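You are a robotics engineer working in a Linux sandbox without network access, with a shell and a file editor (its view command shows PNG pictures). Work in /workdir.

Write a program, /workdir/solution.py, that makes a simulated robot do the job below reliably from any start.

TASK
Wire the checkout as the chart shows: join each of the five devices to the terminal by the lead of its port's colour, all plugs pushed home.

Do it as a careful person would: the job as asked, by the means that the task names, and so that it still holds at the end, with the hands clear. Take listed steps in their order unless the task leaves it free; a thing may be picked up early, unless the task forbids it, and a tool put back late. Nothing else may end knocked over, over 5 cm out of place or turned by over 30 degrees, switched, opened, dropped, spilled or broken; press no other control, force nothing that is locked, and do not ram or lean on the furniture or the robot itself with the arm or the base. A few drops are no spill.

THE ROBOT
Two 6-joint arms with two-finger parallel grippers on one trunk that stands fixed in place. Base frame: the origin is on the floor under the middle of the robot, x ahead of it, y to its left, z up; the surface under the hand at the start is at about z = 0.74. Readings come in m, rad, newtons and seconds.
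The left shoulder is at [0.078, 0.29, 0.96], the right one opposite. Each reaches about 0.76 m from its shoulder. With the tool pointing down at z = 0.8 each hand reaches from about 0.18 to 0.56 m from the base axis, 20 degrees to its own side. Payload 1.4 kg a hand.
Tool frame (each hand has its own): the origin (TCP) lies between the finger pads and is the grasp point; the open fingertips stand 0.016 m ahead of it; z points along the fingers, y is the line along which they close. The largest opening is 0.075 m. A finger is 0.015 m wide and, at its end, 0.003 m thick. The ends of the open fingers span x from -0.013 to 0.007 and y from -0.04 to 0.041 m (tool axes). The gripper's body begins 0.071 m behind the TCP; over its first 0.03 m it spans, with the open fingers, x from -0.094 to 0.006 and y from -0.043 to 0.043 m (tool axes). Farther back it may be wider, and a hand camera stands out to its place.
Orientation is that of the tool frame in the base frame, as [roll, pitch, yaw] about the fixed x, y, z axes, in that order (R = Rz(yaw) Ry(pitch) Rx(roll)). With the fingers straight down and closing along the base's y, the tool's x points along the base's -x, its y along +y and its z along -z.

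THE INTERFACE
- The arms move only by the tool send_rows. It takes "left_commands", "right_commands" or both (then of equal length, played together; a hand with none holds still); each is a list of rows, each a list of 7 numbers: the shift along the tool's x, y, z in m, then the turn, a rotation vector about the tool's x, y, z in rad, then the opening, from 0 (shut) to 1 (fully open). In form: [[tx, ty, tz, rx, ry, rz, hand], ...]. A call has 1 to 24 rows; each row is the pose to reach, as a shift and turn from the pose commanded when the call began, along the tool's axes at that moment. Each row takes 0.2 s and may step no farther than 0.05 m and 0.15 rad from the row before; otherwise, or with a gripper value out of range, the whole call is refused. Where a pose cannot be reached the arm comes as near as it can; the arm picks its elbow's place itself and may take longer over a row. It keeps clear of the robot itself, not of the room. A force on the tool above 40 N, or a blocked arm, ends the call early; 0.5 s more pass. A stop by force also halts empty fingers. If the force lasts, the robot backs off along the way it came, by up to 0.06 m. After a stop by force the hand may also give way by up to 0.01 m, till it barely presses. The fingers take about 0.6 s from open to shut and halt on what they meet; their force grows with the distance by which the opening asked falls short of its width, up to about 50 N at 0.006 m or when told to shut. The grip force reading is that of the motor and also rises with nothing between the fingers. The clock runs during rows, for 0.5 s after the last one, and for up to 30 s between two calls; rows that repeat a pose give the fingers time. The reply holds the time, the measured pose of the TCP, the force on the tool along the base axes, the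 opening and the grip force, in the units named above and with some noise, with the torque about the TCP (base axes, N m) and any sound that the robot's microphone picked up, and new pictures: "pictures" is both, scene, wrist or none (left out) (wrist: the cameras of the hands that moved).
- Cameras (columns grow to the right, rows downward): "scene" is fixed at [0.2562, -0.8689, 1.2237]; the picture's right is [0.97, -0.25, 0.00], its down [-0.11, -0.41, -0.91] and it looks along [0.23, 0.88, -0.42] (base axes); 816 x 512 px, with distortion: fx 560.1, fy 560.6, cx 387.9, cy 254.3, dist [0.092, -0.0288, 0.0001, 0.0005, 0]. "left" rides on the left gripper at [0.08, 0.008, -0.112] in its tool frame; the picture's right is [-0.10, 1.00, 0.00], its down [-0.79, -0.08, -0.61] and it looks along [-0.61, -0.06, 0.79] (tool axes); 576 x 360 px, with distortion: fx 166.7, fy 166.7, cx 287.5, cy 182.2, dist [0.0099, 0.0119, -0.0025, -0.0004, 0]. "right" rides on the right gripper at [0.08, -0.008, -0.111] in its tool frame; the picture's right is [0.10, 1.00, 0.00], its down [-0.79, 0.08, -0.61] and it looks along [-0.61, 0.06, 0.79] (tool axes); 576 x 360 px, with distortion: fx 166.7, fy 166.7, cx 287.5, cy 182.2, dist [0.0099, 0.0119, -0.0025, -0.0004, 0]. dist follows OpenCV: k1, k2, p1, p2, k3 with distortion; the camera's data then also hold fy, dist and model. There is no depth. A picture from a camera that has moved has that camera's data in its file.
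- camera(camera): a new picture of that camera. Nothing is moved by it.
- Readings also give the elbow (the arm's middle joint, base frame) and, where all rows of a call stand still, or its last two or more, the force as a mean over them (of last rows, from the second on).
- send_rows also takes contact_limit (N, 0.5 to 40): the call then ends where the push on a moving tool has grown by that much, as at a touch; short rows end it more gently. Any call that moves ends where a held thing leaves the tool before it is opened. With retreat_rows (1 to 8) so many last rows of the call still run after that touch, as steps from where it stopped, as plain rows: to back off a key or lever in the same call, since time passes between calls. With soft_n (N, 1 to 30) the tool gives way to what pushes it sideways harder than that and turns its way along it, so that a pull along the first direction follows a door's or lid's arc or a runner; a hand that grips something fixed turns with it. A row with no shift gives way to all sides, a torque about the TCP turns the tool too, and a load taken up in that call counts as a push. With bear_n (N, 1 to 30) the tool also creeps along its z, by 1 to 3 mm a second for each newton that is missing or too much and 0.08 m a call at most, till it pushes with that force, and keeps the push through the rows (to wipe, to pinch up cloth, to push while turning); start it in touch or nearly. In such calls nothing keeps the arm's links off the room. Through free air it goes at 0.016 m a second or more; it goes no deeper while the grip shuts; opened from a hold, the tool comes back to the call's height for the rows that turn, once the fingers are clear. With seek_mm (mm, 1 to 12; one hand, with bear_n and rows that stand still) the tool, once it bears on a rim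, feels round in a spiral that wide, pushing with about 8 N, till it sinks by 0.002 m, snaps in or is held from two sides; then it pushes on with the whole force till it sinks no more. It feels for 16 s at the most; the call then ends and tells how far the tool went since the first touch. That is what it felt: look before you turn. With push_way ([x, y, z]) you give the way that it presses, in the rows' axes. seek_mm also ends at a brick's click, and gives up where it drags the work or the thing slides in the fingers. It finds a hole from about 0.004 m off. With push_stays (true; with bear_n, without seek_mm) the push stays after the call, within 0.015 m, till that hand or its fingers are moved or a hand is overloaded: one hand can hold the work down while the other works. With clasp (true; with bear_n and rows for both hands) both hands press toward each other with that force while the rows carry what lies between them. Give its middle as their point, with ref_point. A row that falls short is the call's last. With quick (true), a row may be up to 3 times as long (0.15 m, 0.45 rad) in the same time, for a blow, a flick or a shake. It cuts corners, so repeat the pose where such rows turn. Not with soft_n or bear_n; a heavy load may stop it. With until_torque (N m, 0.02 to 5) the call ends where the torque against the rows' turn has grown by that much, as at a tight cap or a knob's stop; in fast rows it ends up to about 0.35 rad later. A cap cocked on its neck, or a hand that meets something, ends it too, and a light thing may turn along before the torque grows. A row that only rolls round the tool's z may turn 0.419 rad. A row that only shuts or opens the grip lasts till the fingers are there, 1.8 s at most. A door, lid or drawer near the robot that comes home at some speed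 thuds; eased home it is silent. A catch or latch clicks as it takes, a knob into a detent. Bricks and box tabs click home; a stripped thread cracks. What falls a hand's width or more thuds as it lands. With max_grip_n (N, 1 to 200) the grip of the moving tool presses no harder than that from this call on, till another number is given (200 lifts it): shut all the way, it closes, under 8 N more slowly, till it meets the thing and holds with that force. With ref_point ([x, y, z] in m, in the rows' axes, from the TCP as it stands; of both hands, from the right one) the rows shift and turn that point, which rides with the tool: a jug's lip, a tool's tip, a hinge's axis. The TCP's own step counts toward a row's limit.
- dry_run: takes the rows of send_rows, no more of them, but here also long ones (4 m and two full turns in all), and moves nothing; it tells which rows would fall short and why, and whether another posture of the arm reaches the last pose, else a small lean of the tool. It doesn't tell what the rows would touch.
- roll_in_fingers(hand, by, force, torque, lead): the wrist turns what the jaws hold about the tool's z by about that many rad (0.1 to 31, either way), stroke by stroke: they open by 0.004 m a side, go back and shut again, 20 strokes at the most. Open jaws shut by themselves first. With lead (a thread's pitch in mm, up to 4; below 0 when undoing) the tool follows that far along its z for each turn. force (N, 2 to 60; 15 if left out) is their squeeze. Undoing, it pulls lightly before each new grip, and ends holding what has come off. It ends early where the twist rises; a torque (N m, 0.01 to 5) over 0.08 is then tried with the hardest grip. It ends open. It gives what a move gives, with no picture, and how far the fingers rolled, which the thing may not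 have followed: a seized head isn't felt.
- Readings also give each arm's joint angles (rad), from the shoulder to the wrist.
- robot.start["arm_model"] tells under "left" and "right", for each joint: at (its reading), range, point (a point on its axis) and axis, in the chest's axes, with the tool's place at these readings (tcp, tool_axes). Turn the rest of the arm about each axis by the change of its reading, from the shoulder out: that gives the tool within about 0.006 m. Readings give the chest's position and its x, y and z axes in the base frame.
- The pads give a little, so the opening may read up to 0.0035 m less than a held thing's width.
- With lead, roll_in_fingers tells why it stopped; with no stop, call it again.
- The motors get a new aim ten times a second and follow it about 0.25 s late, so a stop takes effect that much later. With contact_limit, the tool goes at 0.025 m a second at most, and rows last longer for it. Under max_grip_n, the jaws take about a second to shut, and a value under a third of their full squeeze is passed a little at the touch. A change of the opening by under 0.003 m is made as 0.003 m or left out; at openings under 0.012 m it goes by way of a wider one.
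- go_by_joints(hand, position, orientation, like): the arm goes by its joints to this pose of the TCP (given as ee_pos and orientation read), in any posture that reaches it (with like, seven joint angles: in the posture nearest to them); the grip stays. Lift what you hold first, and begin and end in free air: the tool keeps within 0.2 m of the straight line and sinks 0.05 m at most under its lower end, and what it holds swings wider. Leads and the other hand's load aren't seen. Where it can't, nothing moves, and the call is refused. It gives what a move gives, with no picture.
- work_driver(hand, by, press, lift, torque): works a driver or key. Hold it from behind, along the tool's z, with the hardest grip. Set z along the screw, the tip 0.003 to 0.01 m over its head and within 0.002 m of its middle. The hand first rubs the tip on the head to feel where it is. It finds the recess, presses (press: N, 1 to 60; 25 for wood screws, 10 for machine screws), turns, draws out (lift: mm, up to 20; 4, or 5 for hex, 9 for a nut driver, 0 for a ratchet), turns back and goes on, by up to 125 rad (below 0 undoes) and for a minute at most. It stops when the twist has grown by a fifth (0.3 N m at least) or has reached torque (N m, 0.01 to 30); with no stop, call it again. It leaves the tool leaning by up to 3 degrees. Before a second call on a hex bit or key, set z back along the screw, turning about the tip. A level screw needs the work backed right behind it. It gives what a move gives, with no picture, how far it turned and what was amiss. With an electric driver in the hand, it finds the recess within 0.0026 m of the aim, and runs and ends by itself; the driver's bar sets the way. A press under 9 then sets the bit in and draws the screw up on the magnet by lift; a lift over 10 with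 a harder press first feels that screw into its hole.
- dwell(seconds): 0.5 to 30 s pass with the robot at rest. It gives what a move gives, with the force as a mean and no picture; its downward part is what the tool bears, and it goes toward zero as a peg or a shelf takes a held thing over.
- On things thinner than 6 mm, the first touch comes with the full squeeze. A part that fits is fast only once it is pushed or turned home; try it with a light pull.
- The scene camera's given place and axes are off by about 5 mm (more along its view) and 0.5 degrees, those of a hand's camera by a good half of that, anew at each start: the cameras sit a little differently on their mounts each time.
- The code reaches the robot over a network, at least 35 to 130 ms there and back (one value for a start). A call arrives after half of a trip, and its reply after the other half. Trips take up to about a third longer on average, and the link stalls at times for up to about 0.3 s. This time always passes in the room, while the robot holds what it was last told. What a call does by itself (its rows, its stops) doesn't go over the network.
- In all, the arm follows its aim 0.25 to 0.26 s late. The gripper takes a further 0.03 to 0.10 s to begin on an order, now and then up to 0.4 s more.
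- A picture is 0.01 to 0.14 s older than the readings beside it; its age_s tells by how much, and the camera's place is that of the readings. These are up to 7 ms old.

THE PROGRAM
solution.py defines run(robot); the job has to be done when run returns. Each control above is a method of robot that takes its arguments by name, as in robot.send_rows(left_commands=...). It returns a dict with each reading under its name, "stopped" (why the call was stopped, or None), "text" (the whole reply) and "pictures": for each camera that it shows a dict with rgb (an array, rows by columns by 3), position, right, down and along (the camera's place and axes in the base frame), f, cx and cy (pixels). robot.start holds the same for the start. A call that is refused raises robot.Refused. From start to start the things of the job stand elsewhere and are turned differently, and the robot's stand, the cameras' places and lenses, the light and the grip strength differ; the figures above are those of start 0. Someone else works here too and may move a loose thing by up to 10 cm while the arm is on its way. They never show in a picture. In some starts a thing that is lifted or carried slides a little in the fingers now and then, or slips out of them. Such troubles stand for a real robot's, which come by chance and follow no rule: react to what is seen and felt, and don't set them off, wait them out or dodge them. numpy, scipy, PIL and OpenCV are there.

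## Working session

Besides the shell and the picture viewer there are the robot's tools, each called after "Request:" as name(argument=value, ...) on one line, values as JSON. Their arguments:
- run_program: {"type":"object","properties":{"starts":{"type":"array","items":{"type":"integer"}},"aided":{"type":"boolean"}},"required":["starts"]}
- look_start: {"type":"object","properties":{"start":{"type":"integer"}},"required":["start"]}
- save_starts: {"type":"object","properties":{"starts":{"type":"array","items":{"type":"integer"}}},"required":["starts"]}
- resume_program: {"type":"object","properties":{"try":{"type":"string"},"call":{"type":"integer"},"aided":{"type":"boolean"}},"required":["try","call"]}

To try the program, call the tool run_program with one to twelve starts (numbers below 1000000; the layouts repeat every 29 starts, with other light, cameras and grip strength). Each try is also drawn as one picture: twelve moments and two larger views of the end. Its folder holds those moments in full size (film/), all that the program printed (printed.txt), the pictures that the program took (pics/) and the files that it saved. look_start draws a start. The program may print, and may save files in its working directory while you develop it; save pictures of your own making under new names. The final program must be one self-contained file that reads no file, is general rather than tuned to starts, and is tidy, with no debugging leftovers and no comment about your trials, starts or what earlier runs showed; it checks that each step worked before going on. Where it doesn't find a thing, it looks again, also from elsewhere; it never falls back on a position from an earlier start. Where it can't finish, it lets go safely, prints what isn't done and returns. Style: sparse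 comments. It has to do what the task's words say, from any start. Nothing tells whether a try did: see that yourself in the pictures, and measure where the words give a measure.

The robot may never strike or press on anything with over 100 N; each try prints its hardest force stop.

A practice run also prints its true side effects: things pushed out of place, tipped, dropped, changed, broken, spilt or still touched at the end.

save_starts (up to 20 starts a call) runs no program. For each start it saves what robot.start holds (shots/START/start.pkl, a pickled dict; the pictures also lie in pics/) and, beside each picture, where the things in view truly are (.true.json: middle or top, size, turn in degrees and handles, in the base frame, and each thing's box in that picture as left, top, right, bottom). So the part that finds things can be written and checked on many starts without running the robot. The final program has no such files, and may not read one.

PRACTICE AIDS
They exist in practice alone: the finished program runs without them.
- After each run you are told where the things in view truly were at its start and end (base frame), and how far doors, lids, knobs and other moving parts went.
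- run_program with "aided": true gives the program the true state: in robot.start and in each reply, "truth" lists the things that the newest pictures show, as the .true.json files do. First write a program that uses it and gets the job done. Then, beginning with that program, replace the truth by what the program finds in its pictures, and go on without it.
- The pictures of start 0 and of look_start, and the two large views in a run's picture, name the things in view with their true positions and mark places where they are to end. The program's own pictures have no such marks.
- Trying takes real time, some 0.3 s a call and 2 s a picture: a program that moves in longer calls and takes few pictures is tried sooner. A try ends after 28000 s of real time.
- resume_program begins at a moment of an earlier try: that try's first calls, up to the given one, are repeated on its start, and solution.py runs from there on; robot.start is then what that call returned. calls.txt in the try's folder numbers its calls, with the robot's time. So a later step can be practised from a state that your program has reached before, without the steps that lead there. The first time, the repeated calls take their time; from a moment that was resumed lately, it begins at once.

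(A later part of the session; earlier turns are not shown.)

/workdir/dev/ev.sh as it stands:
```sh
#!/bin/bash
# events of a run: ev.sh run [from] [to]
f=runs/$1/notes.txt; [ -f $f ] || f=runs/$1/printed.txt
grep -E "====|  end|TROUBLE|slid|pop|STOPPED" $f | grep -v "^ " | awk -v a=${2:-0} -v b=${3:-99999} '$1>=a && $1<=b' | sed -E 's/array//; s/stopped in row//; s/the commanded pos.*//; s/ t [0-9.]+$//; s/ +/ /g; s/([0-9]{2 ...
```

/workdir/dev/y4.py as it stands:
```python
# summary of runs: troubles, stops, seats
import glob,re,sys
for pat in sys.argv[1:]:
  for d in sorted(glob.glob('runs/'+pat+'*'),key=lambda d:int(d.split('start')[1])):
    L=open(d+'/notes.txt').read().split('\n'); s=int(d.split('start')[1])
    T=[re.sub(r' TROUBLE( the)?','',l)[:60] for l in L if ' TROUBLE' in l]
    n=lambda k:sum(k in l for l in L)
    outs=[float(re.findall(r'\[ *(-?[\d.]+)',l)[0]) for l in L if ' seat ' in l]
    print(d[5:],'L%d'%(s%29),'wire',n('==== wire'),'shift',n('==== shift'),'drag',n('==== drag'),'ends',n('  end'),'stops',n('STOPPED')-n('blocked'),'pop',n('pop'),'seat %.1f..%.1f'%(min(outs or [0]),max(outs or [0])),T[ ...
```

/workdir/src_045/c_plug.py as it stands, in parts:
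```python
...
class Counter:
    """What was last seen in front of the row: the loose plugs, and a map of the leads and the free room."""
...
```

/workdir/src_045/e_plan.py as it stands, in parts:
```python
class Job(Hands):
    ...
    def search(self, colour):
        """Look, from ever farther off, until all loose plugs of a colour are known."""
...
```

Request:
run_program(starts=[290,291,292,293,294,295,296,297,298,299,300,301], aided=true)

```text
start 290: the program ran to its end; ended at 795 s after 643 calls; force stops 0; side effects: none; picture: runs/046_start290/film.png
truly, at the start (base frame, m): blue lead middle [0.376, 0.122, 0.743]; blue plug middle [0.398, 0.183, 0.748], turned -76.0 degrees; blue plug middle [0.425, 0.079, 0.748], turned -75.0 degrees; red lead middle [0.451, -0.019, 0.743]; red plug middle [0.487, 0.035, 0.748], turned -91.0 degrees; red plug middle [0.486, -0.073, 0.748], turned -91.0 degrees; green lead middle [0.443, 0.257, 0.743]; green plug middle [0.478, 0.31, 0.748], turned -90.0 degrees; green plug middle [0.477, 0.202, 0.748], turned -90.0 degrees; yellow lead middle [0.455, -0.379, 0.743]; yellow plug middle [0.469, -0.317, 0.748], turned -70.0 degrees; yellow plug middle [0.506, -0.418, 0.748], turned -70.0 degrees; white lead middle [0.396, -0.177, 0.743]; white plug middle [0.443, -0.132, 0.748], turned -102.0 degrees; white plug middle [0.421, -0.238, 0.748], turned -102.0 degrees
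truly, at the end (base frame, m): blue lead middle [0.462, 0.142, 0.767]; blue plug middle [0.511, 0.244, 0.774], turned -89.0 degrees; blue plug middle [0.511, 0.036, 0.774], turned -90.0 degrees; red lead middle [0.473, 0.104, 0.762]; red plug middle [0.509, 0.143, 0.774], turned -90.0 degrees; red plug middle [0.509, 0.072, 0.774], turned -90.0 degrees; green lead middle [0.471, -0.089, 0.761]; green plug middle [0.509, -0.036, 0.774], turned -90.0 degrees; green plug middle [0.509, -0.145, 0.774], turned -90.0 degrees; yellow lead middle [0.461, -0.113, 0.765]; yellow plug middle [0.509, 0.0, 0.774], turned -90.0 degrees; yellow plug middle [0.509, -0.225, 0.774], turned -91.0 degrees; white lead middle [0.461, -0.189, 0.767]; white plug middle [0.511, -0.072, 0.774], turned -90.0 degrees; white plug middle [0.511, -0.305, 0.774], turned -90.0 degrees; orange t-shirt middle [0.461, -0.558, 0.766], its own corners (two of the hem, then the upper outer ends) [[0.468, -0.54, 0.741], [0.41, -0.574, 0.741], [0.374, -0.596, 0.745], [0.534, -0.492, 0.741]], the middle of its top edge [0.346, -0.558, 0.741], 24% lying open
All ten plugs are home.
cpu 45.180010239 FILLED 10 {'red': 0, 'blue': 0, 'green': 0, 'yellow': 1, 'white': 0}

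start 291: the program ran to its end; ended at 700 s after 560 calls; force stops 0; side effects: none; picture: runs/046_start291/film.png
truly, at the start (base frame, m): blue lead middle [0.436, 0.148, 0.743]; blue plug middle [0.492, 0.18, 0.748], turned -116.0 degrees; blue plug middle [0.444, 0.083, 0.748], turned -116.0 degrees; red lead middle [0.389, -0.009, 0.743]; red plug middle [0.441, 0.029, 0.748], turned -111.0 degrees; red plug middle [0.403, -0.072, 0.748], turned -110.0 degrees; green lead middle [0.327, 0.242, 0.743]; green plug middle [0.377, 0.28, 0.748], turned -110.0 degrees; green plug middle [0.341, 0.178, 0.748], turned -110.0 degrees; yellow lead middle [0.419, -0.364, 0.743]; yellow plug middle [0.454, -0.31, 0.748], turned -90.0 degrees; yellow plug middle [0.453, -0.418, 0.748], turned -90.0 degrees; white lead middle [0.455, -0.11, 0.745]; white plug middle [0.498, -0.063, 0.748], turned -100.0 degrees; white plug middle [0.48, -0.169, 0.748], turned -100.0 degrees; orange t-shirt middle [0.461, -0.558, 0.766], its own corners (two of the hem, then the upper outer ends) [[0.469, -0.54, 0.741], [0.41, -0.574, 0.741], [0.374, -0.596, 0.745], [0.534, -0.492, 0.741]], the middle of its top edge [0.346, -0.558, 0.741], 24% lying open
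truly, at the end (base frame, m): blue lead middle [0.463, 0.14, 0.764]; blue plug middle [0.511, 0.245, 0.774], turned -90.0 degrees; blue plug middle [0.511, 0.036, 0.774], turned -90.0 degrees; red lead middle [0.473, 0.106, 0.764]; red plug middle [0.509, 0.143, 0.774], turned -90.0 degrees; red plug middle [0.509, 0.072, 0.773], turned -90.0 degrees; green lead middle [0.471, -0.089, 0.761]; green plug middle [0.509, -0.036, 0.773], turned -90.0 degrees; green plug middle [0.509, -0.145, 0.774], turned -90.0 degrees; yellow lead middle [0.462, -0.113, 0.765]; yellow plug middle [0.509, 0.0, 0.774], turned -90.0 degrees; yellow plug middle [0.509, -0.225, 0.774], turned -90.0 degrees; white lead middle [0.462, -0.189, 0.768]; white plug middle [0.511, -0.072, 0.774], turned -90.0 degrees; white plug middle [0.511, -0.305, 0.774], turned -90.0 degrees; orange t-shirt middle [0.461, -0.558, 0.766], its own corners (two of the hem, then the upper outer ends) [[0.469, -0.54, 0.741], [0.41, -0.574, 0.741], [0.374, -0.596, 0.745], [0.534, -0.492, 0.741]], the middle of its top edge [0.346, -0.558, 0.741], 24% lying open
All ten plugs are home.
cpu 40.124167453 FILLED 10 {'red': 0, 'blue': 0, 'green': 0, 'yellow': 0, 'white': 0}

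start 292: the program ran to its end; ended at 670 s after 540 calls; force stops 0; side effects: none; picture: runs/046_start292/film.png
truly, at the start (base frame, m): blue lead middle [0.322, 0.194, 0.743]; blue plug middle [0.377, 0.23, 0.748], turned -112.0 degrees; blue plug middle [0.336, 0.13, 0.748], turned -112.0 degrees; red lead middle [0.38, 0.064, 0.743]; red plug middle [0.424, 0.114, 0.748], turned -103.0 degrees; red plug middle [0.4, 0.009, 0.748], turned -103.0 degrees; green lead middle [0.383, 0.338, 0.743]; green plug middle [0.398, 0.4, 0.748], turned -71.0 degrees; green plug middle [0.433, 0.297, 0.748], turned -71.0 degrees; yellow lead middle [0.27, -0.26, 0.743]; yellow plug middle [0.287, -0.198, 0.748], turned -73.0 degrees; yellow plug middle [0.318, -0.302, 0.748], turned -73.0 degrees; white lead middle [0.352, -0.104, 0.743]; white plug middle [0.401, -0.061, 0.748], turned -104.0 degrees; white plug middle [0.374, -0.166, 0.748], turned -104.0 degrees
truly, at the end (base frame, m): blue lead middle [0.414, 0.196, 0.768]; blue plug middle [0.461, 0.295, 0.774], turned -90.0 degrees; blue plug middle [0.46, 0.087, 0.775], turned -93.0 degrees; red lead middle [0.424, 0.149, 0.762]; red plug middle [0.459, 0.193, 0.774], turned -90.0 degrees; red plug middle [0.459, 0.122, 0.774], turned -90.0 degrees; green lead middle [0.421, -0.039, 0.761]; green plug middle [0.459, 0.014, 0.774], turned -90.0 degrees; green plug middle [0.459, -0.095, 0.774], turned -90.0 degrees; yellow lead middle [0.412, -0.064, 0.765]; yellow plug middle [0.459, 0.049, 0.774], turned -89.0 degrees; yellow plug middle [0.459, -0.175, 0.774], turned -90.0 degrees; white lead middle [0.411, -0.139, 0.767]; white plug middle [0.461, -0.022, 0.774], turned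 -90.0 degrees; white plug middle [0.461, -0.255, 0.774], turned -90.0 degrees; orange t-shirt middle [0.411, -0.508, 0.766], its own corners (two of the hem, then the upper outer ends) [[0.418, -0.49, 0.741], [0.36, -0.524, 0.741], [0.324, -0.546, 0.745], [0.484, -0.442, 0.741]], the middle of its top edge [0.296, -0.508, 0.741], 24% lying open
All ten plugs are home.
cpu 40.653155788 FILLED 10 {'red': 0, 'blue': 0, 'green': 0, 'yellow': 0, 'white': 0}

start 293: the program ran to its end; ended at 718 s after 580 calls; force stops 0; side effects: none; picture: runs/046_start293/film.png
truly, at the start (base frame, m): blue lead middle [0.417, 0.147, 0.743]; blue plug middle [0.472, 0.182, 0.748], turned -113.0 degrees; blue plug middle [0.429, 0.083, 0.748], turned -113.0 degrees; red lead middle [0.46, 0.043, 0.746]; red plug middle [0.5, 0.095, 0.748], turned -115.0 degrees; red plug middle [0.455, -0.003, 0.748], turned -115.0 degrees; green lead middle [0.342, 0.268, 0.743]; green plug middle [0.35, 0.331, 0.748], turned -65.0 degrees; green plug middle [0.396, 0.233, 0.748], turned -65.0 degrees; yellow lead middle [0.439, -0.37, 0.743]; yellow plug middle [0.486, -0.327, 0.748], turned -105.0 degrees; yellow plug middle [0.458, -0.431, 0.748], turned -105.0 degrees; white lead middle [0.459, -0.104, 0.743]; white plug middle [0.497, -0.052, 0.748], turned -91.0 degrees; white plug middle [0.495, -0.16, 0.748], turned -91.0 degrees
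truly, at the end (base frame, m): blue lead middle [0.482, 0.149, 0.769]; blue plug middle [0.511, 0.244, 0.774], turned -89.0 degrees; blue plug middle [0.51, 0.037, 0.775], turned -94.0 degrees; red lead middle [0.482, 0.084, 0.763]; red plug middle [0.509, 0.143, 0.774], turned -90.0 degrees; red plug middle [0.509, 0.072, 0.774], turned -90.0 degrees; green lead middle [0.471, -0.089, 0.761]; green plug middle [0.509, -0.036, 0.774], turned -90.0 degrees; green plug middle [0.509, -0.145, 0.774], turned -90.0 degrees; yellow lead middle [0.461, -0.113, 0.765]; yellow plug middle [0.509, 0.0, 0.774], turned -90.0 degrees; yellow plug middle [0.509, -0.225, 0.774], turned -90.0 degrees; white lead middle [0.461, -0.189, 0.767]; white plug middle [0.511, -0.072, 0.774], turned -89.0 degrees; white plug middle [0.511, -0.305, 0.774], turned -90.0 degrees; orange t-shirt middle [0.461, -0.558, 0.766], its own corners (two of the hem, then the upper outer ends) [[0.468, -0.54, 0.741], [0.41, -0.574, 0.741], [0.374, -0.596, 0.745], [0.534, -0.492, 0.741]], the middle of its top edge [0.346, -0.558, 0.741], 24% lying open
All ten plugs are home.
cpu 40.443153641 FILLED 10 {'red': 0, 'blue': 0, 'green': 0, 'yellow': 0, 'white': 0}

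start 294: the program ran to its end; ended at 684 s after 531 calls; force stops 0; side effects: none; picture: runs/046_start294/film.png
truly, at the start (base frame, m): blue lead middle [0.424, 0.132, 0.743]; blue plug middle [0.461, 0.185, 0.748], turned -91.0 degrees; blue plug middle [0.46, 0.077, 0.748], turned -91.0 degrees; red lead middle [0.455, -0.031, 0.743]; red plug middle [0.49, 0.023, 0.748], turned -90.0 degrees; red plug middle [0.49, -0.085, 0.748], turned -90.0 degrees; green lead middle [0.322, 0.167, 0.743]; green plug middle [0.361, 0.217, 0.748], turned -95.0 degrees; green plug middle [0.352, 0.109, 0.748], turned -95.0 degrees; yellow lead middle [0.41, -0.339, 0.743]; yellow plug middle [0.447, -0.287, 0.748], turned -94.0 degrees; yellow plug middle [0.441, -0.395, 0.748], turned -93.0 degrees; white lead middle [0.428, -0.189, 0.743]; white plug middle [0.449, -0.128, 0.748], turned -74.0 degrees; white plug middle [0.478, -0.232, 0.748], turned -74.0 degrees
truly, at the end (base frame, m): blue lead middle [0.464, 0.141, 0.766]; blue plug middle [0.511, 0.245, 0.774], turned -89.0 degrees; blue plug middle [0.511, 0.036, 0.774], turned -91.0 degrees; red lead middle [0.473, 0.106, 0.761]; red plug middle [0.509, 0.143, 0.774], turned -90.0 degrees; red plug middle [0.509, 0.072, 0.774], turned -90.0 degrees; green lead middle [0.471, -0.089, 0.761]; green plug middle [0.509, -0.036, 0.774], turned -90.0 degrees; green plug middle [0.509, -0.145, 0.774], turned -90.0 degrees; yellow lead middle [0.461, -0.114, 0.765]; yellow plug middle [0.509, 0.0, 0.774], turned -89.0 degrees; yellow plug middle [0.509, -0.225, 0.774], turned -90.0 degrees; white lead middle [0.461, -0.189, 0.767]; white plug middle [0.511, -0.072, 0.774], turned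 -90.0 degrees; white plug middle [0.511, -0.305, 0.774], turned -90.0 degrees; orange t-shirt middle [0.461, -0.558, 0.766], its own corners (two of the hem, then the upper outer ends) [[0.468, -0.54, 0.741], [0.41, -0.574, 0.741], [0.374, -0.596, 0.745], [0.534, -0.492, 0.741]], the middle of its top edge [0.346, -0.558, 0.741], 24% lying open
All ten plugs are home.
cpu 38.849192122 FILLED 10 {'red': 0, 'blue': 0, 'green': 0, 'yellow': 0, 'white': 0}

start 295: the program ran to its end; ended at 636 s after 531 calls; force stops 0; side effects: none; picture: runs/046_start295/film.png
truly, at the start (base frame, m): blue lead middle [0.398, 0.144, 0.743]; blue plug middle [0.439, 0.195, 0.748], turned -94.0 degrees; blue plug middle [0.431, 0.087, 0.748], turned -94.0 degrees; red lead middle [0.393, -0.026, 0.743]; red plug middle [0.424, 0.031, 0.748], turned -86.0 degrees; red plug middle [0.432, -0.077, 0.748], turned -86.0 degrees; green lead middle [0.306, 0.159, 0.743]; green plug middle [0.343, 0.21, 0.748], turned -93.0 degrees; green plug middle [0.337, 0.103, 0.748], turned -93.0 degrees; yellow lead middle [0.317, -0.263, 0.743]; yellow plug middle [0.346, -0.206, 0.748], turned -85.0 degrees; yellow plug middle [0.355, -0.314, 0.748], turned -85.0 degrees; white lead middle [0.4, -0.165, 0.743]; white plug middle [0.43, -0.125, 0.748], turned -97.0 degrees; white plug middle [0.417, -0.232, 0.748], turned -97.0 degrees
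truly, at the end (base frame, m): blue lead middle [0.464, 0.141, 0.766]; blue plug middle [0.511, 0.245, 0.774], turned -90.0 degrees; blue plug middle [0.511, 0.036, 0.774], turned -91.0 degrees; red lead middle [0.474, 0.105, 0.761]; red plug middle [0.509, 0.143, 0.774], turned -90.0 degrees; red plug middle [0.509, 0.072, 0.774], turned -89.0 degrees; green lead middle [0.471, -0.089, 0.761]; green plug middle [0.509, -0.036, 0.774], turned -90.0 degrees; green plug middle [0.509, -0.145, 0.774], turned -90.0 degrees; yellow lead middle [0.462, -0.114, 0.765]; yellow plug middle [0.509, -0.001, 0.774], turned -89.0 degrees; yellow plug middle [0.509, -0.225, 0.774], turned -91.0 degrees; white lead middle [0.472, -0.182, 0.766]; white plug middle [0.511, -0.072, 0.774], turned -90.0 degrees; white plug middle [0.511, -0.305, 0.774], turned -90.0 degrees; orange t-shirt middle [0.461, -0.558, 0.766], its own corners (two of the hem, then the upper outer ends) [[0.468, -0.54, 0.741], [0.41, -0.574, 0.741], [0.374, -0.596, 0.745], [0.534, -0.492, 0.741]], the middle of its top edge [0.346, -0.558, 0.741], 24% lying open
All ten plugs are home.
cpu 37.485839998 FILLED 10 {'red': 0, 'blue': 0, 'green': 0, 'yellow': 0, 'white': 0}

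start 296: the program ran to its end; ended at 790 s after 648 calls; force stops 0; side effects: none; picture: runs/046_start296/film.png
truly, at the start (base frame, m): blue lead middle [0.397, 0.137, 0.743]; blue plug middle [0.441, 0.185, 0.748], turned -98.0 degrees; blue plug middle [0.426, 0.078, 0.748], turned -98.0 degrees; red lead middle [0.404, -0.024, 0.744]; red plug middle [0.439, 0.031, 0.748], turned -90.0 degrees; red plug middle [0.439, -0.078, 0.748], turned -89.0 degrees; green lead middle [0.458, 0.317, 0.743]; green plug middle [0.517, 0.341, 0.748], turned -124.0 degrees; green plug middle [0.456, 0.252, 0.748], turned -124.0 degrees; yellow lead middle [0.344, -0.328, 0.743]; yellow plug middle [0.353, -0.264, 0.748], turned -65.0 degrees; yellow plug middle [0.398, -0.362, 0.748], turned -65.0 degrees; white lead middle [0.315, -0.069, 0.743]; white plug middle [0.332, -0.006, 0.748], turned -71.0 degrees; white plug middle [0.368, -0.108, 0.748], turned -71.0 degrees
truly, at the end (base frame, m): blue lead middle [0.463, 0.14, 0.763]; blue plug middle [0.511, 0.245, 0.774], turned -90.0 degrees; blue plug middle [0.511, 0.036, 0.774], turned -90.0 degrees; red lead middle [0.473, 0.106, 0.764]; red plug middle [0.509, 0.143, 0.774], turned -90.0 degrees; red plug middle [0.509, 0.072, 0.774], turned -90.0 degrees; green lead middle [0.471, -0.092, 0.76]; green plug middle [0.509, -0.036, 0.774], turned -90.0 degrees; green plug middle [0.509, -0.145, 0.774], turned -90.0 degrees; yellow lead middle [0.46, -0.115, 0.765]; yellow plug middle [0.509, -0.001, 0.774], turned -89.0 degrees; yellow plug middle [0.509, -0.225, 0.774], turned -90.0 degrees; white lead middle [0.461, -0.189, 0.767]; white plug middle [0.511, -0.072, 0.774],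 turned -90.0 degrees; white plug middle [0.511, -0.305, 0.774], turned -90.0 degrees; orange t-shirt middle [0.461, -0.558, 0.766], its own corners (two of the hem, then the upper outer ends) [[0.468, -0.54, 0.741], [0.41, -0.574, 0.741], [0.374, -0.596, 0.745], [0.534, -0.492, 0.741]], the middle of its top edge [0.346, -0.558, 0.741], 24% lying open
All ten plugs are home.
cpu 45.493501342 FILLED 10 {'red': 0, 'blue': 0, 'green': 1, 'yellow': 0, 'white': 1}

start 297: the program ran to its end; ended at 1265 s after 1009 calls; force stops 0; side effects: none; picture: runs/046_start297/film.png
truly, at the start (base frame, m): blue lead middle [0.284, 0.407, 0.743]; blue plug middle [0.28, 0.472, 0.748], turned -52.0 degrees; blue plug middle [0.346, 0.386, 0.748], turned -52.0 degrees; red lead middle [0.401, 0.29, 0.743]; red plug middle [0.386, 0.353, 0.748], turned -44.0 degrees; red plug middle [0.464, 0.279, 0.748], turned -43.0 degrees; green lead middle [0.147, 0.518, 0.743]; green plug middle [0.164, 0.58, 0.748], turned -72.0 degrees; green plug middle [0.197, 0.477, 0.748], turned -72.0 degrees; yellow lead middle [0.678, 0.075, 0.743]; yellow plug middle [0.632, 0.12, 0.748], turned -13.0 degrees; yellow plug middle [0.738, 0.1, 0.748], turned -9.0 degrees; white lead middle [0.53, 0.177, 0.743]; white plug middle [0.509, 0.238, 0.748], turned -37.0 degrees; white plug middle [0.596, 0.173, 0.748], turned -37.0 degrees
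truly, at the end (base frame, m): blue plug middle [0.406, 0.387, 0.774], turned -46.0 degrees; red plug middle [0.38, 0.411, 0.774], turned -45.0 degrees; green lead middle [0.463, 0.269, 0.761]; green plug middle [0.455, 0.334, 0.775], turned -46.0 degrees; green plug middle [0.533, 0.257, 0.774], turned -44.0 degrees; yellow lead middle [0.478, 0.245, 0.766]; yellow plug middle [0.431, 0.359, 0.774], turned -43.0 degrees; yellow plug middle [0.589, 0.201, 0.774], turned -46.0 degrees; white lead middle [0.531, 0.192, 0.766]; white plug middle [0.483, 0.311, 0.774], turned -45.0 degrees; white plug middle [0.648, 0.146, 0.774], turned -45.0 degrees; wiring chart middle [0.624, 0.553, 0.873], turned -48.0 degrees
All ten plugs are home.
cpu 80.770247614 FILLED 10 {'red': 0, 'blue': 1, 'green': 1, 'yellow': 0, 'white': 0}

start 298: the program ran to its end; ended at 722 s after 575 calls; force stops 0; side effects: none; picture: runs/046_start298/film.png
truly, at the start (base frame, m): blue lead middle [0.456, 0.136, 0.743]; blue plug middle [0.495, 0.189, 0.748], turned -92.0 degrees; blue plug middle [0.491, 0.081, 0.748], turned -92.0 degrees; red lead middle [0.42, -0.018, 0.743]; red plug middle [0.458, 0.034, 0.748], turned -93.0 degrees; red plug middle [0.452, -0.074, 0.748], turned -93.0 degrees; green lead middle [0.37, 0.283, 0.743]; green plug middle [0.392, 0.343, 0.748], turned -77.0 degrees; green plug middle [0.416, 0.238, 0.748], turned -77.0 degrees; yellow lead middle [0.384, -0.33, 0.743]; yellow plug middle [0.437, -0.293, 0.748], turned -113.0 degrees; yellow plug middle [0.395, -0.393, 0.748], turned -113.0 degrees; white lead middle [0.379, -0.169, 0.743]; white plug middle [0.435, -0.137, 0.748], turned -116.0 degrees; white plug middle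 [0.388, -0.234, 0.748], turned -116.0 degrees; orange t-shirt middle [0.461, -0.558, 0.766], its own corners (two of the hem, then the upper outer ends) [[0.468, -0.54, 0.741], [0.41, -0.574, 0.741], [0.374, -0.596, 0.745], [0.534, -0.492, 0.741]], the middle of its top edge [0.346, -0.558, 0.741], 24% lying open
truly, at the end (base frame, m): blue lead middle [0.464, 0.14, 0.766]; blue plug middle [0.511, 0.245, 0.774], turned -90.0 degrees; blue plug middle [0.511, 0.036, 0.774], turned -90.0 degrees; red lead middle [0.474, 0.105, 0.761]; red plug middle [0.509, 0.143, 0.774], turned -90.0 degrees; red plug middle [0.509, 0.072, 0.774], turned -90.0 degrees; green lead middle [0.471, -0.089, 0.76]; green plug middle [0.509, -0.036, 0.774], turned -90.0 degrees; green plug middle [0.509, -0.145, 0.774], turned -90.0 degrees; yellow lead middle [0.461, -0.113, 0.765]; yellow plug middle [0.509, -0.001, 0.774], turned -90.0 degrees; yellow plug middle [0.509, -0.225, 0.774], turned -90.0 degrees; white lead middle [0.461, -0.189, 0.767]; white plug middle [0.511, -0.072, 0.774], turned -90.0 degrees; white plug middle [0.511, -0.305, 0.774], turned -90.0 degrees; orange t-shirt middle [0.461, -0.558, 0.766], its own corners (two of the hem, then the upper outer ends) [[0.468, -0.54, 0.741], [0.41, -0.574, 0.741], [0.374, -0.596, 0.745], [0.534, -0.492, 0.741]], the middle of its top edge [0.346, -0.558, 0.741], 24% lying open
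All ten plugs are home.
cpu 42.174739715 FILLED 10 {'red': 0, 'blue': 0, 'green': 0, 'yellow': 0, 'white': 0}

start 299: the program ran to its end; ended at 712 s after 586 calls; force stops 0; side effects: none; picture: runs/046_start299/film.png
truly, at the start (base frame, m): blue lead middle [0.429, 0.148, 0.743]; blue plug middle [0.486, 0.179, 0.748], turned -117.0 degrees; blue plug middle [0.437, 0.083, 0.748], turned -117.0 degrees; red lead middle [0.427, -0.029, 0.743]; red plug middle [0.45, 0.031, 0.748], turned -79.0 degrees; red plug middle [0.472, -0.075, 0.748], turned -78.0 degrees; green lead middle [0.501, 0.363, 0.743]; green plug middle [0.559, 0.389, 0.748], turned -124.0 degrees; green plug middle [0.499, 0.299, 0.748], turned -124.0 degrees; yellow lead middle [0.35, -0.33, 0.743]; yellow plug middle [0.358, -0.266, 0.748], turned -65.0 degrees; yellow plug middle [0.404, -0.364, 0.748], turned -65.0 degrees; white lead middle [0.405, -0.21, 0.743]; white plug middle [0.404, -0.145, 0.748], turned -55.0 degrees; white plug middle [0.466, -0.234, 0.748], turned -55.0 degrees
truly, at the end (base frame, m): blue lead middle [0.463, 0.14, 0.764]; blue plug middle [0.511, 0.245, 0.774], turned -90.0 degrees; blue plug middle [0.511, 0.036, 0.774], turned -91.0 degrees; red lead middle [0.473, 0.105, 0.764]; red plug middle [0.509, 0.143, 0.774], turned -90.0 degrees; red plug middle [0.509, 0.072, 0.774], turned -90.0 degrees; green lead middle [0.471, -0.092, 0.762]; green plug middle [0.509, -0.036, 0.774], turned -90.0 degrees; green plug middle [0.509, -0.145, 0.774], turned -90.0 degrees; yellow lead middle [0.46, -0.115, 0.765]; yellow plug middle [0.509, -0.001, 0.774], turned -89.0 degrees; yellow plug middle [0.509, -0.225, 0.774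], turned -90.0 degrees; white lead middle [0.462, -0.189, 0.768]; white plug middle [0.511, -0.072, 0.774], turned -89.0 degrees; white plug middle [0.511, -0.305, 0.774], turned -91.0 degrees; orange t-shirt middle [0.461, -0.558, 0.766], its own corners (two of the hem, then the upper outer ends) [[0.468, -0.54, 0.741], [0.41, -0.574, 0.741], [0.374, -0.596, 0.745], [0.534, -0.492, 0.741]], the middle of its top edge [0.346, -0.558, 0.741], 24% lying open
All ten plugs are home.
cpu 39.493985053 FILLED 10 {'red': 0, 'blue': 0, 'green': 1, 'yellow': 0, 'white': 0}

start 300: the program ran to its end; ended at 842 s after 675 calls; force stops 0; side effects: none; picture: runs/046_start300/film.png
truly, at the start (base frame, m): blue lead middle [0.32, 0.24, 0.743]; blue plug middle [0.368, 0.284, 0.748], turned -103.0 degrees; blue plug middle [0.344, 0.179, 0.748], turned -103.0 degrees; red lead middle [0.367, 0.082, 0.743]; red plug middle [0.408, 0.131, 0.748], turned -97.0 degrees; red plug middle [0.395, 0.024, 0.748], turned -97.0 degrees; green lead middle [0.379, 0.423, 0.743]; green plug middle [0.397, 0.484, 0.748], turned -74.0 degrees; green plug middle [0.427, 0.38, 0.748], turned -74.0 degrees; yellow lead middle [0.371, -0.232, 0.743]; yellow plug middle [0.384, -0.169, 0.748], turned -69.0 degrees; yellow plug middle [0.423, -0.27, 0.748], turned -69.0 degrees; white lead middle [0.379, -0.071, 0.743]; white plug middle [0.416, -0.018, 0.748], turned -90.0 degrees; white plug middle [0.416, -0.126, 0.748], turned -90.0 degrees; orange t-shirt middle [0.411, -0.458, 0.766], its own corners (two of the hem, then the upper outer ends) [[0.419, -0.44, 0.741], [0.36, -0.474, 0.741], [0.324, -0.496, 0.745], [0.484, -0.392, 0.741]], the middle of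 its top edge [0.296, -0.458, 0.741], 24% lying open
truly, at the end (base frame, m): blue lead middle [0.422, 0.247, 0.768]; blue plug middle [0.461, 0.345, 0.774], turned -89.0 degrees; blue plug middle [0.46, 0.136, 0.774], turned -90.0 degrees; red lead middle [0.423, 0.205, 0.762]; red plug middle [0.459, 0.243, 0.774], turned -90.0 degrees; red plug middle [0.459, 0.172, 0.774], turned -90.0 degrees; green lead middle [0.421, 0.011, 0.761]; green plug middle [0.459, 0.064, 0.775], turned -90.0 degrees; green plug middle [0.459, -0.045, 0.774], turned -90.0 degrees; yellow lead middle [0.412, -0.014, 0.767]; yellow plug middle [0.459, 0.099, 0.774], turned -87.0 degrees; yellow plug middle [0.459, -0.125, 0.774], turned -91.0 degrees; white lead middle [0.411, -0.089, 0.768]; white plug middle [0.461, 0.028, 0.774], turned -89.0 degrees; white plug middle [0.461, -0.205, 0.774], turned -91.0 degrees; orange t-shirt middle [0.411, -0.458, 0.766], its own corners (two of the hem, then the upper outer ends) [[0.419, -0.44, 0.741], [0.36, -0.474, 0.741], [0.324, -0.496, 0.745], [0.484, -0.392, 0.741]], the middle of its top edge [0.296, -0.458, 0.741], 24% lying open
All ten plugs are home.
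cpu 44.091526755 FILLED 10 {'red': 0, 'blue': 0, 'green': 0, 'yellow': 1, 'white': 0}

start 301: the program ran to its end; ended at 687 s after 556 calls; force stops 0; side effects: none; picture: runs/046_start301/film.png
truly, at the start (base frame, m): blue lead middle [0.423, 0.228, 0.743]; blue plug middle [0.453, 0.285, 0.748], turned -84.0 degrees; blue plug middle [0.465, 0.178, 0.748], turned -84.0 degrees; red lead middle [0.411, 0.072, 0.743]; red plug middle [0.445, 0.127, 0.748], turned -88.0 degrees; red plug middle [0.448, 0.019, 0.748], turned -88.0 degrees; green lead middle [0.468, 0.413, 0.743]; green plug middle [0.511, 0.459, 0.748], turned -101.0 degrees; green plug middle [0.491, 0.353, 0.748], turned -101.0 degrees; yellow lead middle [0.427, -0.227, 0.743]; yellow plug middle [0.469, -0.178, 0.748], turned -98.0 degrees; yellow plug middle [0.453, -0.285, 0.748], turned -98.0 degrees; white lead middle [0.396, -0.086, 0.743]; white plug middle [0.431, -0.031, 0.748], turned -88.0 degrees; white plug middle [0.435, -0.139, 0.748], turned -88.0 degrees
truly, at the end (base frame, m): blue lead middle [0.463, 0.24, 0.763]; blue plug middle [0.511, 0.345, 0.774], turned -90.0 degrees; blue plug middle [0.511, 0.136, 0.774], turned -90.0 degrees; red lead middle [0.473, 0.206, 0.764]; red plug middle [0.509, 0.243, 0.774], turned -90.0 degrees; red plug middle [0.509, 0.172, 0.774], turned -90.0 degrees; green lead middle [0.471, 0.011, 0.761]; green plug middle [0.509, 0.064, 0.774], turned -90.0 degrees; green plug middle [0.509, -0.045, 0.774], turned -90.0 degrees; yellow lead middle [0.462, -0.013, 0.765]; yellow plug middle [0.509, 0.099, 0.774], turned -89.0 degrees; yellow plug middle [0.509, -0.125, 0.774], turned -91.0 degrees;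 white lead middle [0.461, -0.089, 0.767]; white plug middle [0.511, 0.028, 0.774], turned -90.0 degrees; white plug middle [0.511, -0.205, 0.774], turned -90.0 degrees; orange t-shirt middle [0.461, -0.458, 0.766], its own corners (two of the hem, then the upper outer ends) [[0.469, -0.44, 0.741], [0.41, -0.474, 0.741], [0.374, -0.496, 0.745], [0.534, -0.392, 0.741]], the middle of its top edge [0.346, -0.458, 0.741], 24% lying open
All ten plugs are home.
cpu 39.815232871 FILLED 10 {'red': 0, 'blue': 0, 'green': 0, 'yellow': 0, 'white': 0}
```

```bash
cd /workdir; python3 dev/y4.py 046; dev/ev.sh 046_start297 | grep -v slid | cut -c1-90 | head -80; ls runs/046_start293 runs/046_start293/film | head -40
```

```text
046_start290 L0 wire 11 shift 6 drag 0 ends 10 stops 0 pop 0 seat -1.0..0.7 ['442 yellow plug sits badly in the fingers']
046_start291 L1 wire 10 shift 4 drag 0 ends 10 stops 0 pop 0 seat -0.8..0.6 []
046_start292 L2 wire 10 shift 4 drag 0 ends 10 stops 0 pop 0 seat -0.5..0.8 []
046_start293 L3 wire 10 shift 3 drag 0 ends 12 stops 0 pop 0 seat -1.0..0.6 []
046_start294 L4 wire 10 shift 3 drag 0 ends 11 stops 0 pop 0 seat -1.0..0.4 []
046_start295 L5 wire 10 shift 3 drag 0 ends 10 stops 0 pop 0 seat -0.8..0.5 []
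046_start296 L6 wire 12 shift 4 drag 0 ends 11 stops 0 pop 0 seat -0.7..0.7 ['264 white plug sits badly in the fingers', '537 green plug sits badly in the fingers']
046_start297 L7 wire 13 shift 11 drag 0 ends 19 stops 0 pop 0 seat -2.5..0.7 ['569 green plug did not go in', '819 blue plug did not go in']
046_start298 L8 wire 10 shift 5 drag 0 ends 10 stops 0 pop 0 seat -1.2..0.7 []
046_start299 L9 wire 11 shift 3 drag 0 ends 11 stops 0 pop 0 seat -1.2..0.5 ['491 green plug sits badly in the fingers']
046_start300 L10 wire 11 shift 4 drag 0 ends 15 stops 0 pop 0 seat -0.4..0.3 ['545 yellow plug did not go in']
046_start301 L11 wire 10 shift 4 drag 0 ends 10 stops 0 pop 0 seat -0.6..0.4 []
42 shift red [-127 49] 3 left 0.6 -> (([-40, 144 ]), 0)
68 shift yellow [-357 43] 32 left 0.6 l -> (([-360, 160 ]), 0)
97 wire white [-190 48] 10 left 0.6 -> -119.8
130 end [13 0.6 1 ] [-0.4 -0. 0.3] [483 311 774] -45 90
135 wire white [-225 63] -25 left 0.6 r -> -352.6
169 end [15 0.5 0.2] [-10 -10 0.4] [648 146 774] -45 90
172 shift red [-16 66] -51 left 0.6 -> (([-72, 192 ]), 0)
199 shift yellow [-358 156] 15 right 0.6 -> (([-168, 160 ]), 0)
242 wire yellow [-169 156] -2 left 0.6 -> -47.9
278 end [11 0.1 0.2] [-0.3 0.2 0. ] [430 360 775] -45 87
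283 wire yellow [-192 217] -69 left 0.6 -> -272.7
316 end [14 0.7 -1] [-0.1 -0.2 0.1] [590 201 774] -45 90
319 shift red [-112 180] -101 left 0.6 -> (([-360, 176 ]), -29)
322 shift red [-89 175] 63 right 0.72 -> (([-360, 176 ]), -29)
363 shift blue [36 57] -7 left 0.6 -> (([-216, 144 ]), 0)
389 shift green [204 98] -25 left 0.1 -> (([-40, 112 ]), 0)
425 wire green [-40 117] 2 left 0.6 -> -189.7
459 end [9 0.3 0.2] [-0.4 0.3 -0.2] [533 257 774] -45 90
464 wire green [-57 106] 51 left 0.23 -> -80.8
508 end [1 0.4 -1 ] [-1 1.3 0.3] [449 329 773] -40 88
525 end [0.2 1 -0.2] [-1 1.4 0.2] [447 330 774] -40 88
541 end [0.9 0.9 -0.8] [-1 1.1 0.3] [449 329 773] -40 88
557 end [0.5 1 -0.6] [-1 1.4 0.3] [448 330 773] -40 88
569 TROUBLE the green plug did not go in
572 shift green [-63 135] 73 left 0.6 f -> (([-280, 224 ]), 0)
613 wire green [-274 183] 20 left 0.6 -> -80.8
648 end [12 0.5 -0.1] [-0.3 0.4 0.1] [456 334 776] -45 86
651 shift blue [-78 202] 37 right 0.6 -> (([-72, 160 ]), 0)
681 wire blue [-78 168] 4 left 0.6 -> -8.7
713 end [13 -0.6 0.6] [-0.6 -0. 0.3] [407 386 774] -44 90
718 wire blue [-124 116] -63 left 0.23 -> 200.8
762 STOPPED 10 (left hand): the arm was blocked; 
763 end [0.7 -1 3.6] [-1 0.5 1] [251 525 776] -41 90
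778 STOPPED 10 (left hand): the arm was blocked; 
779 end [0.4 -0.5 4 ] [-1 0.8 1] [250 526 776] -41 89
793 STOPPED 10 (left hand): the arm was blocked; 
794 end [1 -1 1.8] [-0.7 0.5 -0.3] [251 526 774] -43 89
807 STOPPED 9 (left hand): the arm was blocked; 
808 end [1 -1 3.7] [-0.6 0.5 -0. ] [251 526 775] -43 87
819 TROUBLE the blue plug did not go in
822 wire blue [-40 144] 3 left 0.23 -> 201.3
862 end [11 -0.2 3] [0. -0.6 0.2] [259 535 774] -45 90
865 shift red [-207 196] 30 right 0.6 -> (([-88, 160 ]), 0)
893 wire red [-87 165] 2 left 0.6 -> 27.6
925 end [10 0. 0.7] [-0.3 -0.7 0.5] [380 411 774] -44 90
930 wire red [-84 126] -69 left 0.6 -> 98.7
963 end [9 0.2 1 ] [-0.4 -0.8 0.2] [330 461 774] -45 90
978 wire white [-349 17] 0 left 0.6 r -> -349.3
992 end [13 0.5 -0.1] [-10 -9 0.1] [648 146 774] -45 90
runs/046_start293:
calls.txt
film
film.png
log.pkl
notes.txt
pics
printed.txt
solution.py

runs/046_start293/film:
00_0s.png
01_37s.png
02_61s.png
03_94s.png
04_136s.png
05_170s.png
06_234s.png
07_292s.png
08_405s.png
09_555s.png
10_618s.png
11_718s.png
```

View /workdir/runs/046_start293/film.png

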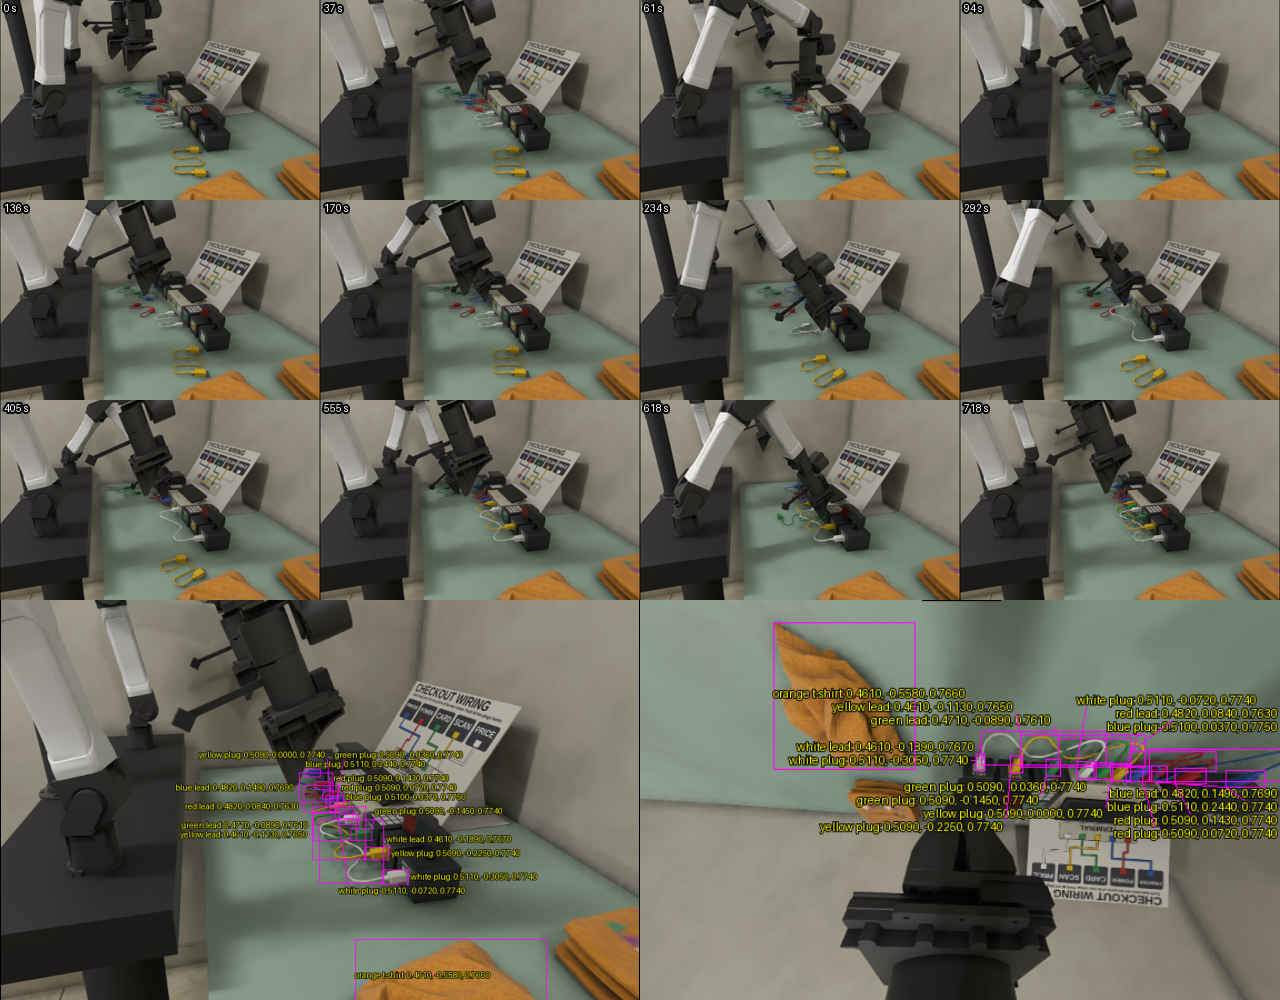

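```bash
cd /workdir && dev/ev.sh 046_start293 | grep -A3 "wire blue" | grep -v slid| cut -c1-90; dev/ev.sh 046_start292 | grep -A3 "wire blue" | grep -v slid | cut -c1-90; grep -E "^(46[4-9]|4[7-9][0-9]|71[8-9]|7[2-5][0-9]) " runs/046_start297/notes.txt | grep -E "hold|check|slid|shut|taken" | cut -c1-160; dev/ev.sh 046_start300 440 600 | cut -c1-100; grep -E "^4[4-9][0-9] " runs/046_start300/notes.txt | grep -E "hold|check|slid|shut|taken" | cut -c1-160
```

```text
72 wire blue [182 55] -22 left 0.6 -> 244.4
104 end [13 -1 2. ] [-0. -0. -0.2] [511 245 774] -90 89
109 wire blue [133 90] -45 left 0.6 -> 36.1
142 end [12 0.8 -0.1] [-0.4 -0. -0.1] [511 36 774] -90 91
145 shift yellow [-328 40] -21 right 0.6 -> (([-364, 96]), 0)
178 wire white [-160 31] 0 right 0.6 -> -307.0
94 wire blue [229 99] -26 left 0.6 -> 293.9
126 end [15 -0. 0.2] [-0.1 0. -0. ] [461 295 774] -90 89
131 wire blue [177 123] -64 left 0.6 -> 85.9
164 end [13 0.2 -0. ] [-0.3 -0.1 -0.1] [461 86 774] -90 91
167 shift red [-30 87] 28 right 0.6 -> (([-25, 160 ]), 57)
194 wire white [-165 102] -15 right 0.6 -> -255.5
476 shut [ 0.3 -0.8  1. ] 0.017 lift 0.0
476 hold true 0 moved [-1.7 -0.1 -0. ] [-0.  -0.  -0.2] tip [-1.7 -0.2 -0. ] score 0.74 from tcp [ 20.7  -0.  -13.5] pitch 0.0
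486 shut [0.6 0.9 1. ] 0.0167 lift 0.003
486 hold true 0 moved [ 0.9  0.  -0. ] [-0.   0.  -0.3] tip [ 0.9 -0.1 -0. ] score 0.74 from tcp [ 21.7   0.  -16.6] pitch -0.0
489 check true 0 moved [ 0.1 -0.2  0.1] [-0.  0.  0.] tip [ 0.1 -0.2  0.1] score 0.77 from tcp [ 21.8  -0.2 -16.5] pitch -0.8
730 shut [ 0.  -0.6  0.6] 0.017 lift 0.0
730 hold true 0 moved [ 0.  -0.5 -0. ] [-0.   0.  -0.3] tip [ 0.  -0.6 -0. ] score 0.61 from tcp [ 21.4  -0.4 -13.2] pitch -0.0
741 shut [0.6 0.4 1.3] 0.0167 lift 0.003
741 hold true 1 moved [ 0.4 -0.6 -0. ] [-0.   0.  -0.2] tip [ 0.4 -0.7 -0. ] score 0.72 from tcp [ 21.7  -0.5 -16.9] pitch -0.0
745 check true 1 moved [ 0.1  0.1 -0. ] [-0.  0.  0.] tip [ 0.1  0.1 -0. ] score 0.69 from tcp [ 21.8  -0.4 -16.7] pitch -0.2
745 slid true 1 moved [ 4.2  0.1 -3.2] [-0. -0.  0.] tip [ 4.2  0.1 -3.2] score 0.80 from tcp [ 26.   -0.4 -19.9] pitch -0.2
745 slid true 1 moved [ 4.3  0.  -3.4] [-1.4 -2.6  0.8] tip [ 4.2  0.5 -2.1] score 0.85 from tcp [ 25.1  -0.3 -21.3] pitch 2.4
441 end [14 -0.3 -0.5] [0.3 0.7 -0.3] [459 100 775] -90 87
448 wire yellow [-24 135] -73 left 0.6 -> -127.0
463 slid true 17 moved [9 -0.3 -3] [0. 0. -0.] tip [9 -0.3 -3] score 0.71 from tcp [20 -0.5 -15] pit
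463 slid true 17 moved [8 -0.1 -1 ] [-0.4 10 -1] tip [7 -0.6 -5] score 0.95 from tcp [20 0.3 -9] pit
480 end [15 4.1 2] [0.3 0.8 -0.1] [452 -122 772] -89 116
499 end [3 1.7 -4] [0.6 1 -0.4] [453 -125 763] -90 116
516 end [2 1.2 0.2] [0.5 1 -0.3] [452 -125 767] -90 116
534 end [3 1.3 -4 ] [0.8 1 -0.6] [453 -125 763] -90 116
545 TROUBLE the yellow plug did not go in
547 wire yellow [-54 90] -44 left 0.6 -> -127.7
579 end [13 0.4 -1] [-0.1 0.1 0.3] [459 -125 774] -90 90
582 wire green [408 79] 2 left 0.6 -> -47.7
460 shut [ 0.1 -1.1  1.5] 0.0169 lift 0.0
460 hold true 0 moved [ 2.5 -0.1  0. ] [ 0.  -0.   0.6] tip [2.5 0.2 0. ] score 0.71 from tcp [ 10.5  -0.2 -11.7] pitch 0.0
463 check true 17 moved [-0.1 -0.1 -0.2] [ 0.  0. -0.] tip [-0.1 -0.1 -0.2] score 0.60 from tcp [ 10.4  -0.2 -11.8] pitch -0.1
463 slid true 17 moved [ 9.8 -0.3 -3.6] [ 0.  0. -0.] tip [ 9.8 -0.3 -3.6] score 0.71 from tcp [ 20.3  -0.5 -15.2] pitch -0.1
463 slid true 17 moved [ 8.  -0.1 -1. ] [-0.4 10.3 -1.2] tip [ 7.6 -0.6 -5.5] score 0.95 from tcp [20.5  0.3 -9.1] pitch -10.4
463 taken askew
```

```bash
cd /workdir && grep -E "^(49[0-9]|50[0-8]|74[6-9]|75[0-9]|76[0-3]) " runs/046_start297/notes.txt | grep -E "step|lean" | cut -c1-110 | awk 'NR%2==1'; cat > dev/y5.py <<'EOF'
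import glob,re,sys,collections
S=collections.defaultdict(list)
for f in sorted(glob.glob('runs/0[3-9]*/notes.txt')):
    if int(f[5:8])<int(sys.argv[1]): continue
    L=int(f.split('start')[1].split('/')[0])%29; y0=-45 if L in (7,24) else -90
    cur=None
    for l in open(f):
        m=re.search(r'==== (wire|shift) (\w+) \[.*\] (-?\d+) (\w+) ([\d.]+) (\w*)',l)
        if m: cur=[m[5],m[2],int(m[3]),None,0]; 
        m=re.search(r'  step .*\] (-?[\d.]+) (\d+)$',l)
        if m and cur and cur[3] is None: cur[3]=((float(m[1])-y0+90)%180-90,int(m[2])-90); S[cur[0]].append(cur)
        if '  end' in l and cur: cur[4]+=1
for k,v in sorted(S.items()):
    print(k,len(v),'yaw',sorted(collections.Counter(int(x[3][0]) for x in v).items()),'tries',sorted(collections.Counter(x[4] for x in v).items()))
    print('   ',[(x[1][0],x[2],x[3],x[4]) for x in v if x[4]>1 or abs(x[3][0])>2][:40])
EOF
python3 dev/y5.py 43 | cut -c1-1200
```

```text
492   step [-27.   -0.6  -1. ] [-0.5  0.9 -0. ] [430. 308. 773.] -40.0 89
494   step [-18.1   0.7   0.6] [-0.3  0.5 -0. ] [435. 316. 774.] -40.0 90
497   step [-7.4 -0.1  0.4] [-0.7  0.5  0.1] [443. 323. 775.] -40.0 90
499   step [-2.  1. -0.] [-0.7  0.5  0.1] [446. 328. 774.] -40.0 90
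501   step [ 1.5 -0.2 -0.6] [-0.5  1.2  0.1] [450. 329. 773.] -40.0 89
503   step [ 1.4  0.2 -0.7] [-1.1  1.3 -0.3] [449. 329. 773.] -40.0 89
505   lean [ 2.5  0.4 -0.5] [-1.   1.1  0.1] 6 [449. 329. 773.] -40.0 89
507   lean [ 2.5  0.2 -0.5] [-1.1  1.   0.4] 22 [450. 329. 773.] -40.0 88
749   step [-16.5   1.2   0.5] [-0.5  0.3  0.3] [236. 515. 772.] -42.0 91
752   step [-7.9 -0.1  0.4] [-0.6  0.6 -0.2] [244. 521. 773.] -42.0 90
754   step [-3.4 -0.1 -0.2] [-0.7  0.6 -0.3] [247. 524. 772.] -42.0 90
756   step [ 0.   0.2 -0.3] [-0.6  1.   0. ] [249. 526. 772.] -42.0 90
758   step [ 0.2 -0.2 -0.6] [-0.9  1.1  0. ] [250. 526. 772.] -42.0 90
760   lean [ 0.9 -0.7 -0.2] [-0.9  0.9  0.2] 6 [250. 526. 772.] -42.0 90
762   lean [-6.4 -1.4  2.7] [-2.2  1.7  1.3] 22 [246. 520. 776.] -41.0 88
0.23 27 yaw [(-1, 8), (0, 5), (1, 2), (2, 8), (3, 2), (4, 1), (5, 1)] tries [(1, 22), (2, 1), (3, 1), (4, 3)]
    [('b', -38, (-1.0, -8), 2), ('g', 52, (2.0, 0), 4), ('g', 51, (3.0, -1), 3), ('b', -37, (3.0, -2), 1), ('g', 51, (5.0, -1), 4), ('b', -63, (4.0, 0), 4)]
0.6 194 yaw [(-1, 20), (0, 120), (1, 52), (2, 2)] tries [(1, 183), (2, 9), (4, 2)]
    [('b', 24, (2.0, 9), 4), ('y', -81, (0.0, 0), 2), ('g', -35, (-1.0, 0), 2), ('w', 15, (-1.0, -1), 2), ('y', -73, (0.0, 0), 2), ('g', 95, (1.0, 0), 2), ('w', 15, (1.0, -1), 2), ('g', 13, (0.0, -1), 2), ('w', -23, (-1.0, -1), 2), ('r', -14, (0.0, -2), 2), ('y', -73, (1.0, 27), 4)]
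0.72 2 yaw [(0, 2)] tries [(1, 2)]
    []
```

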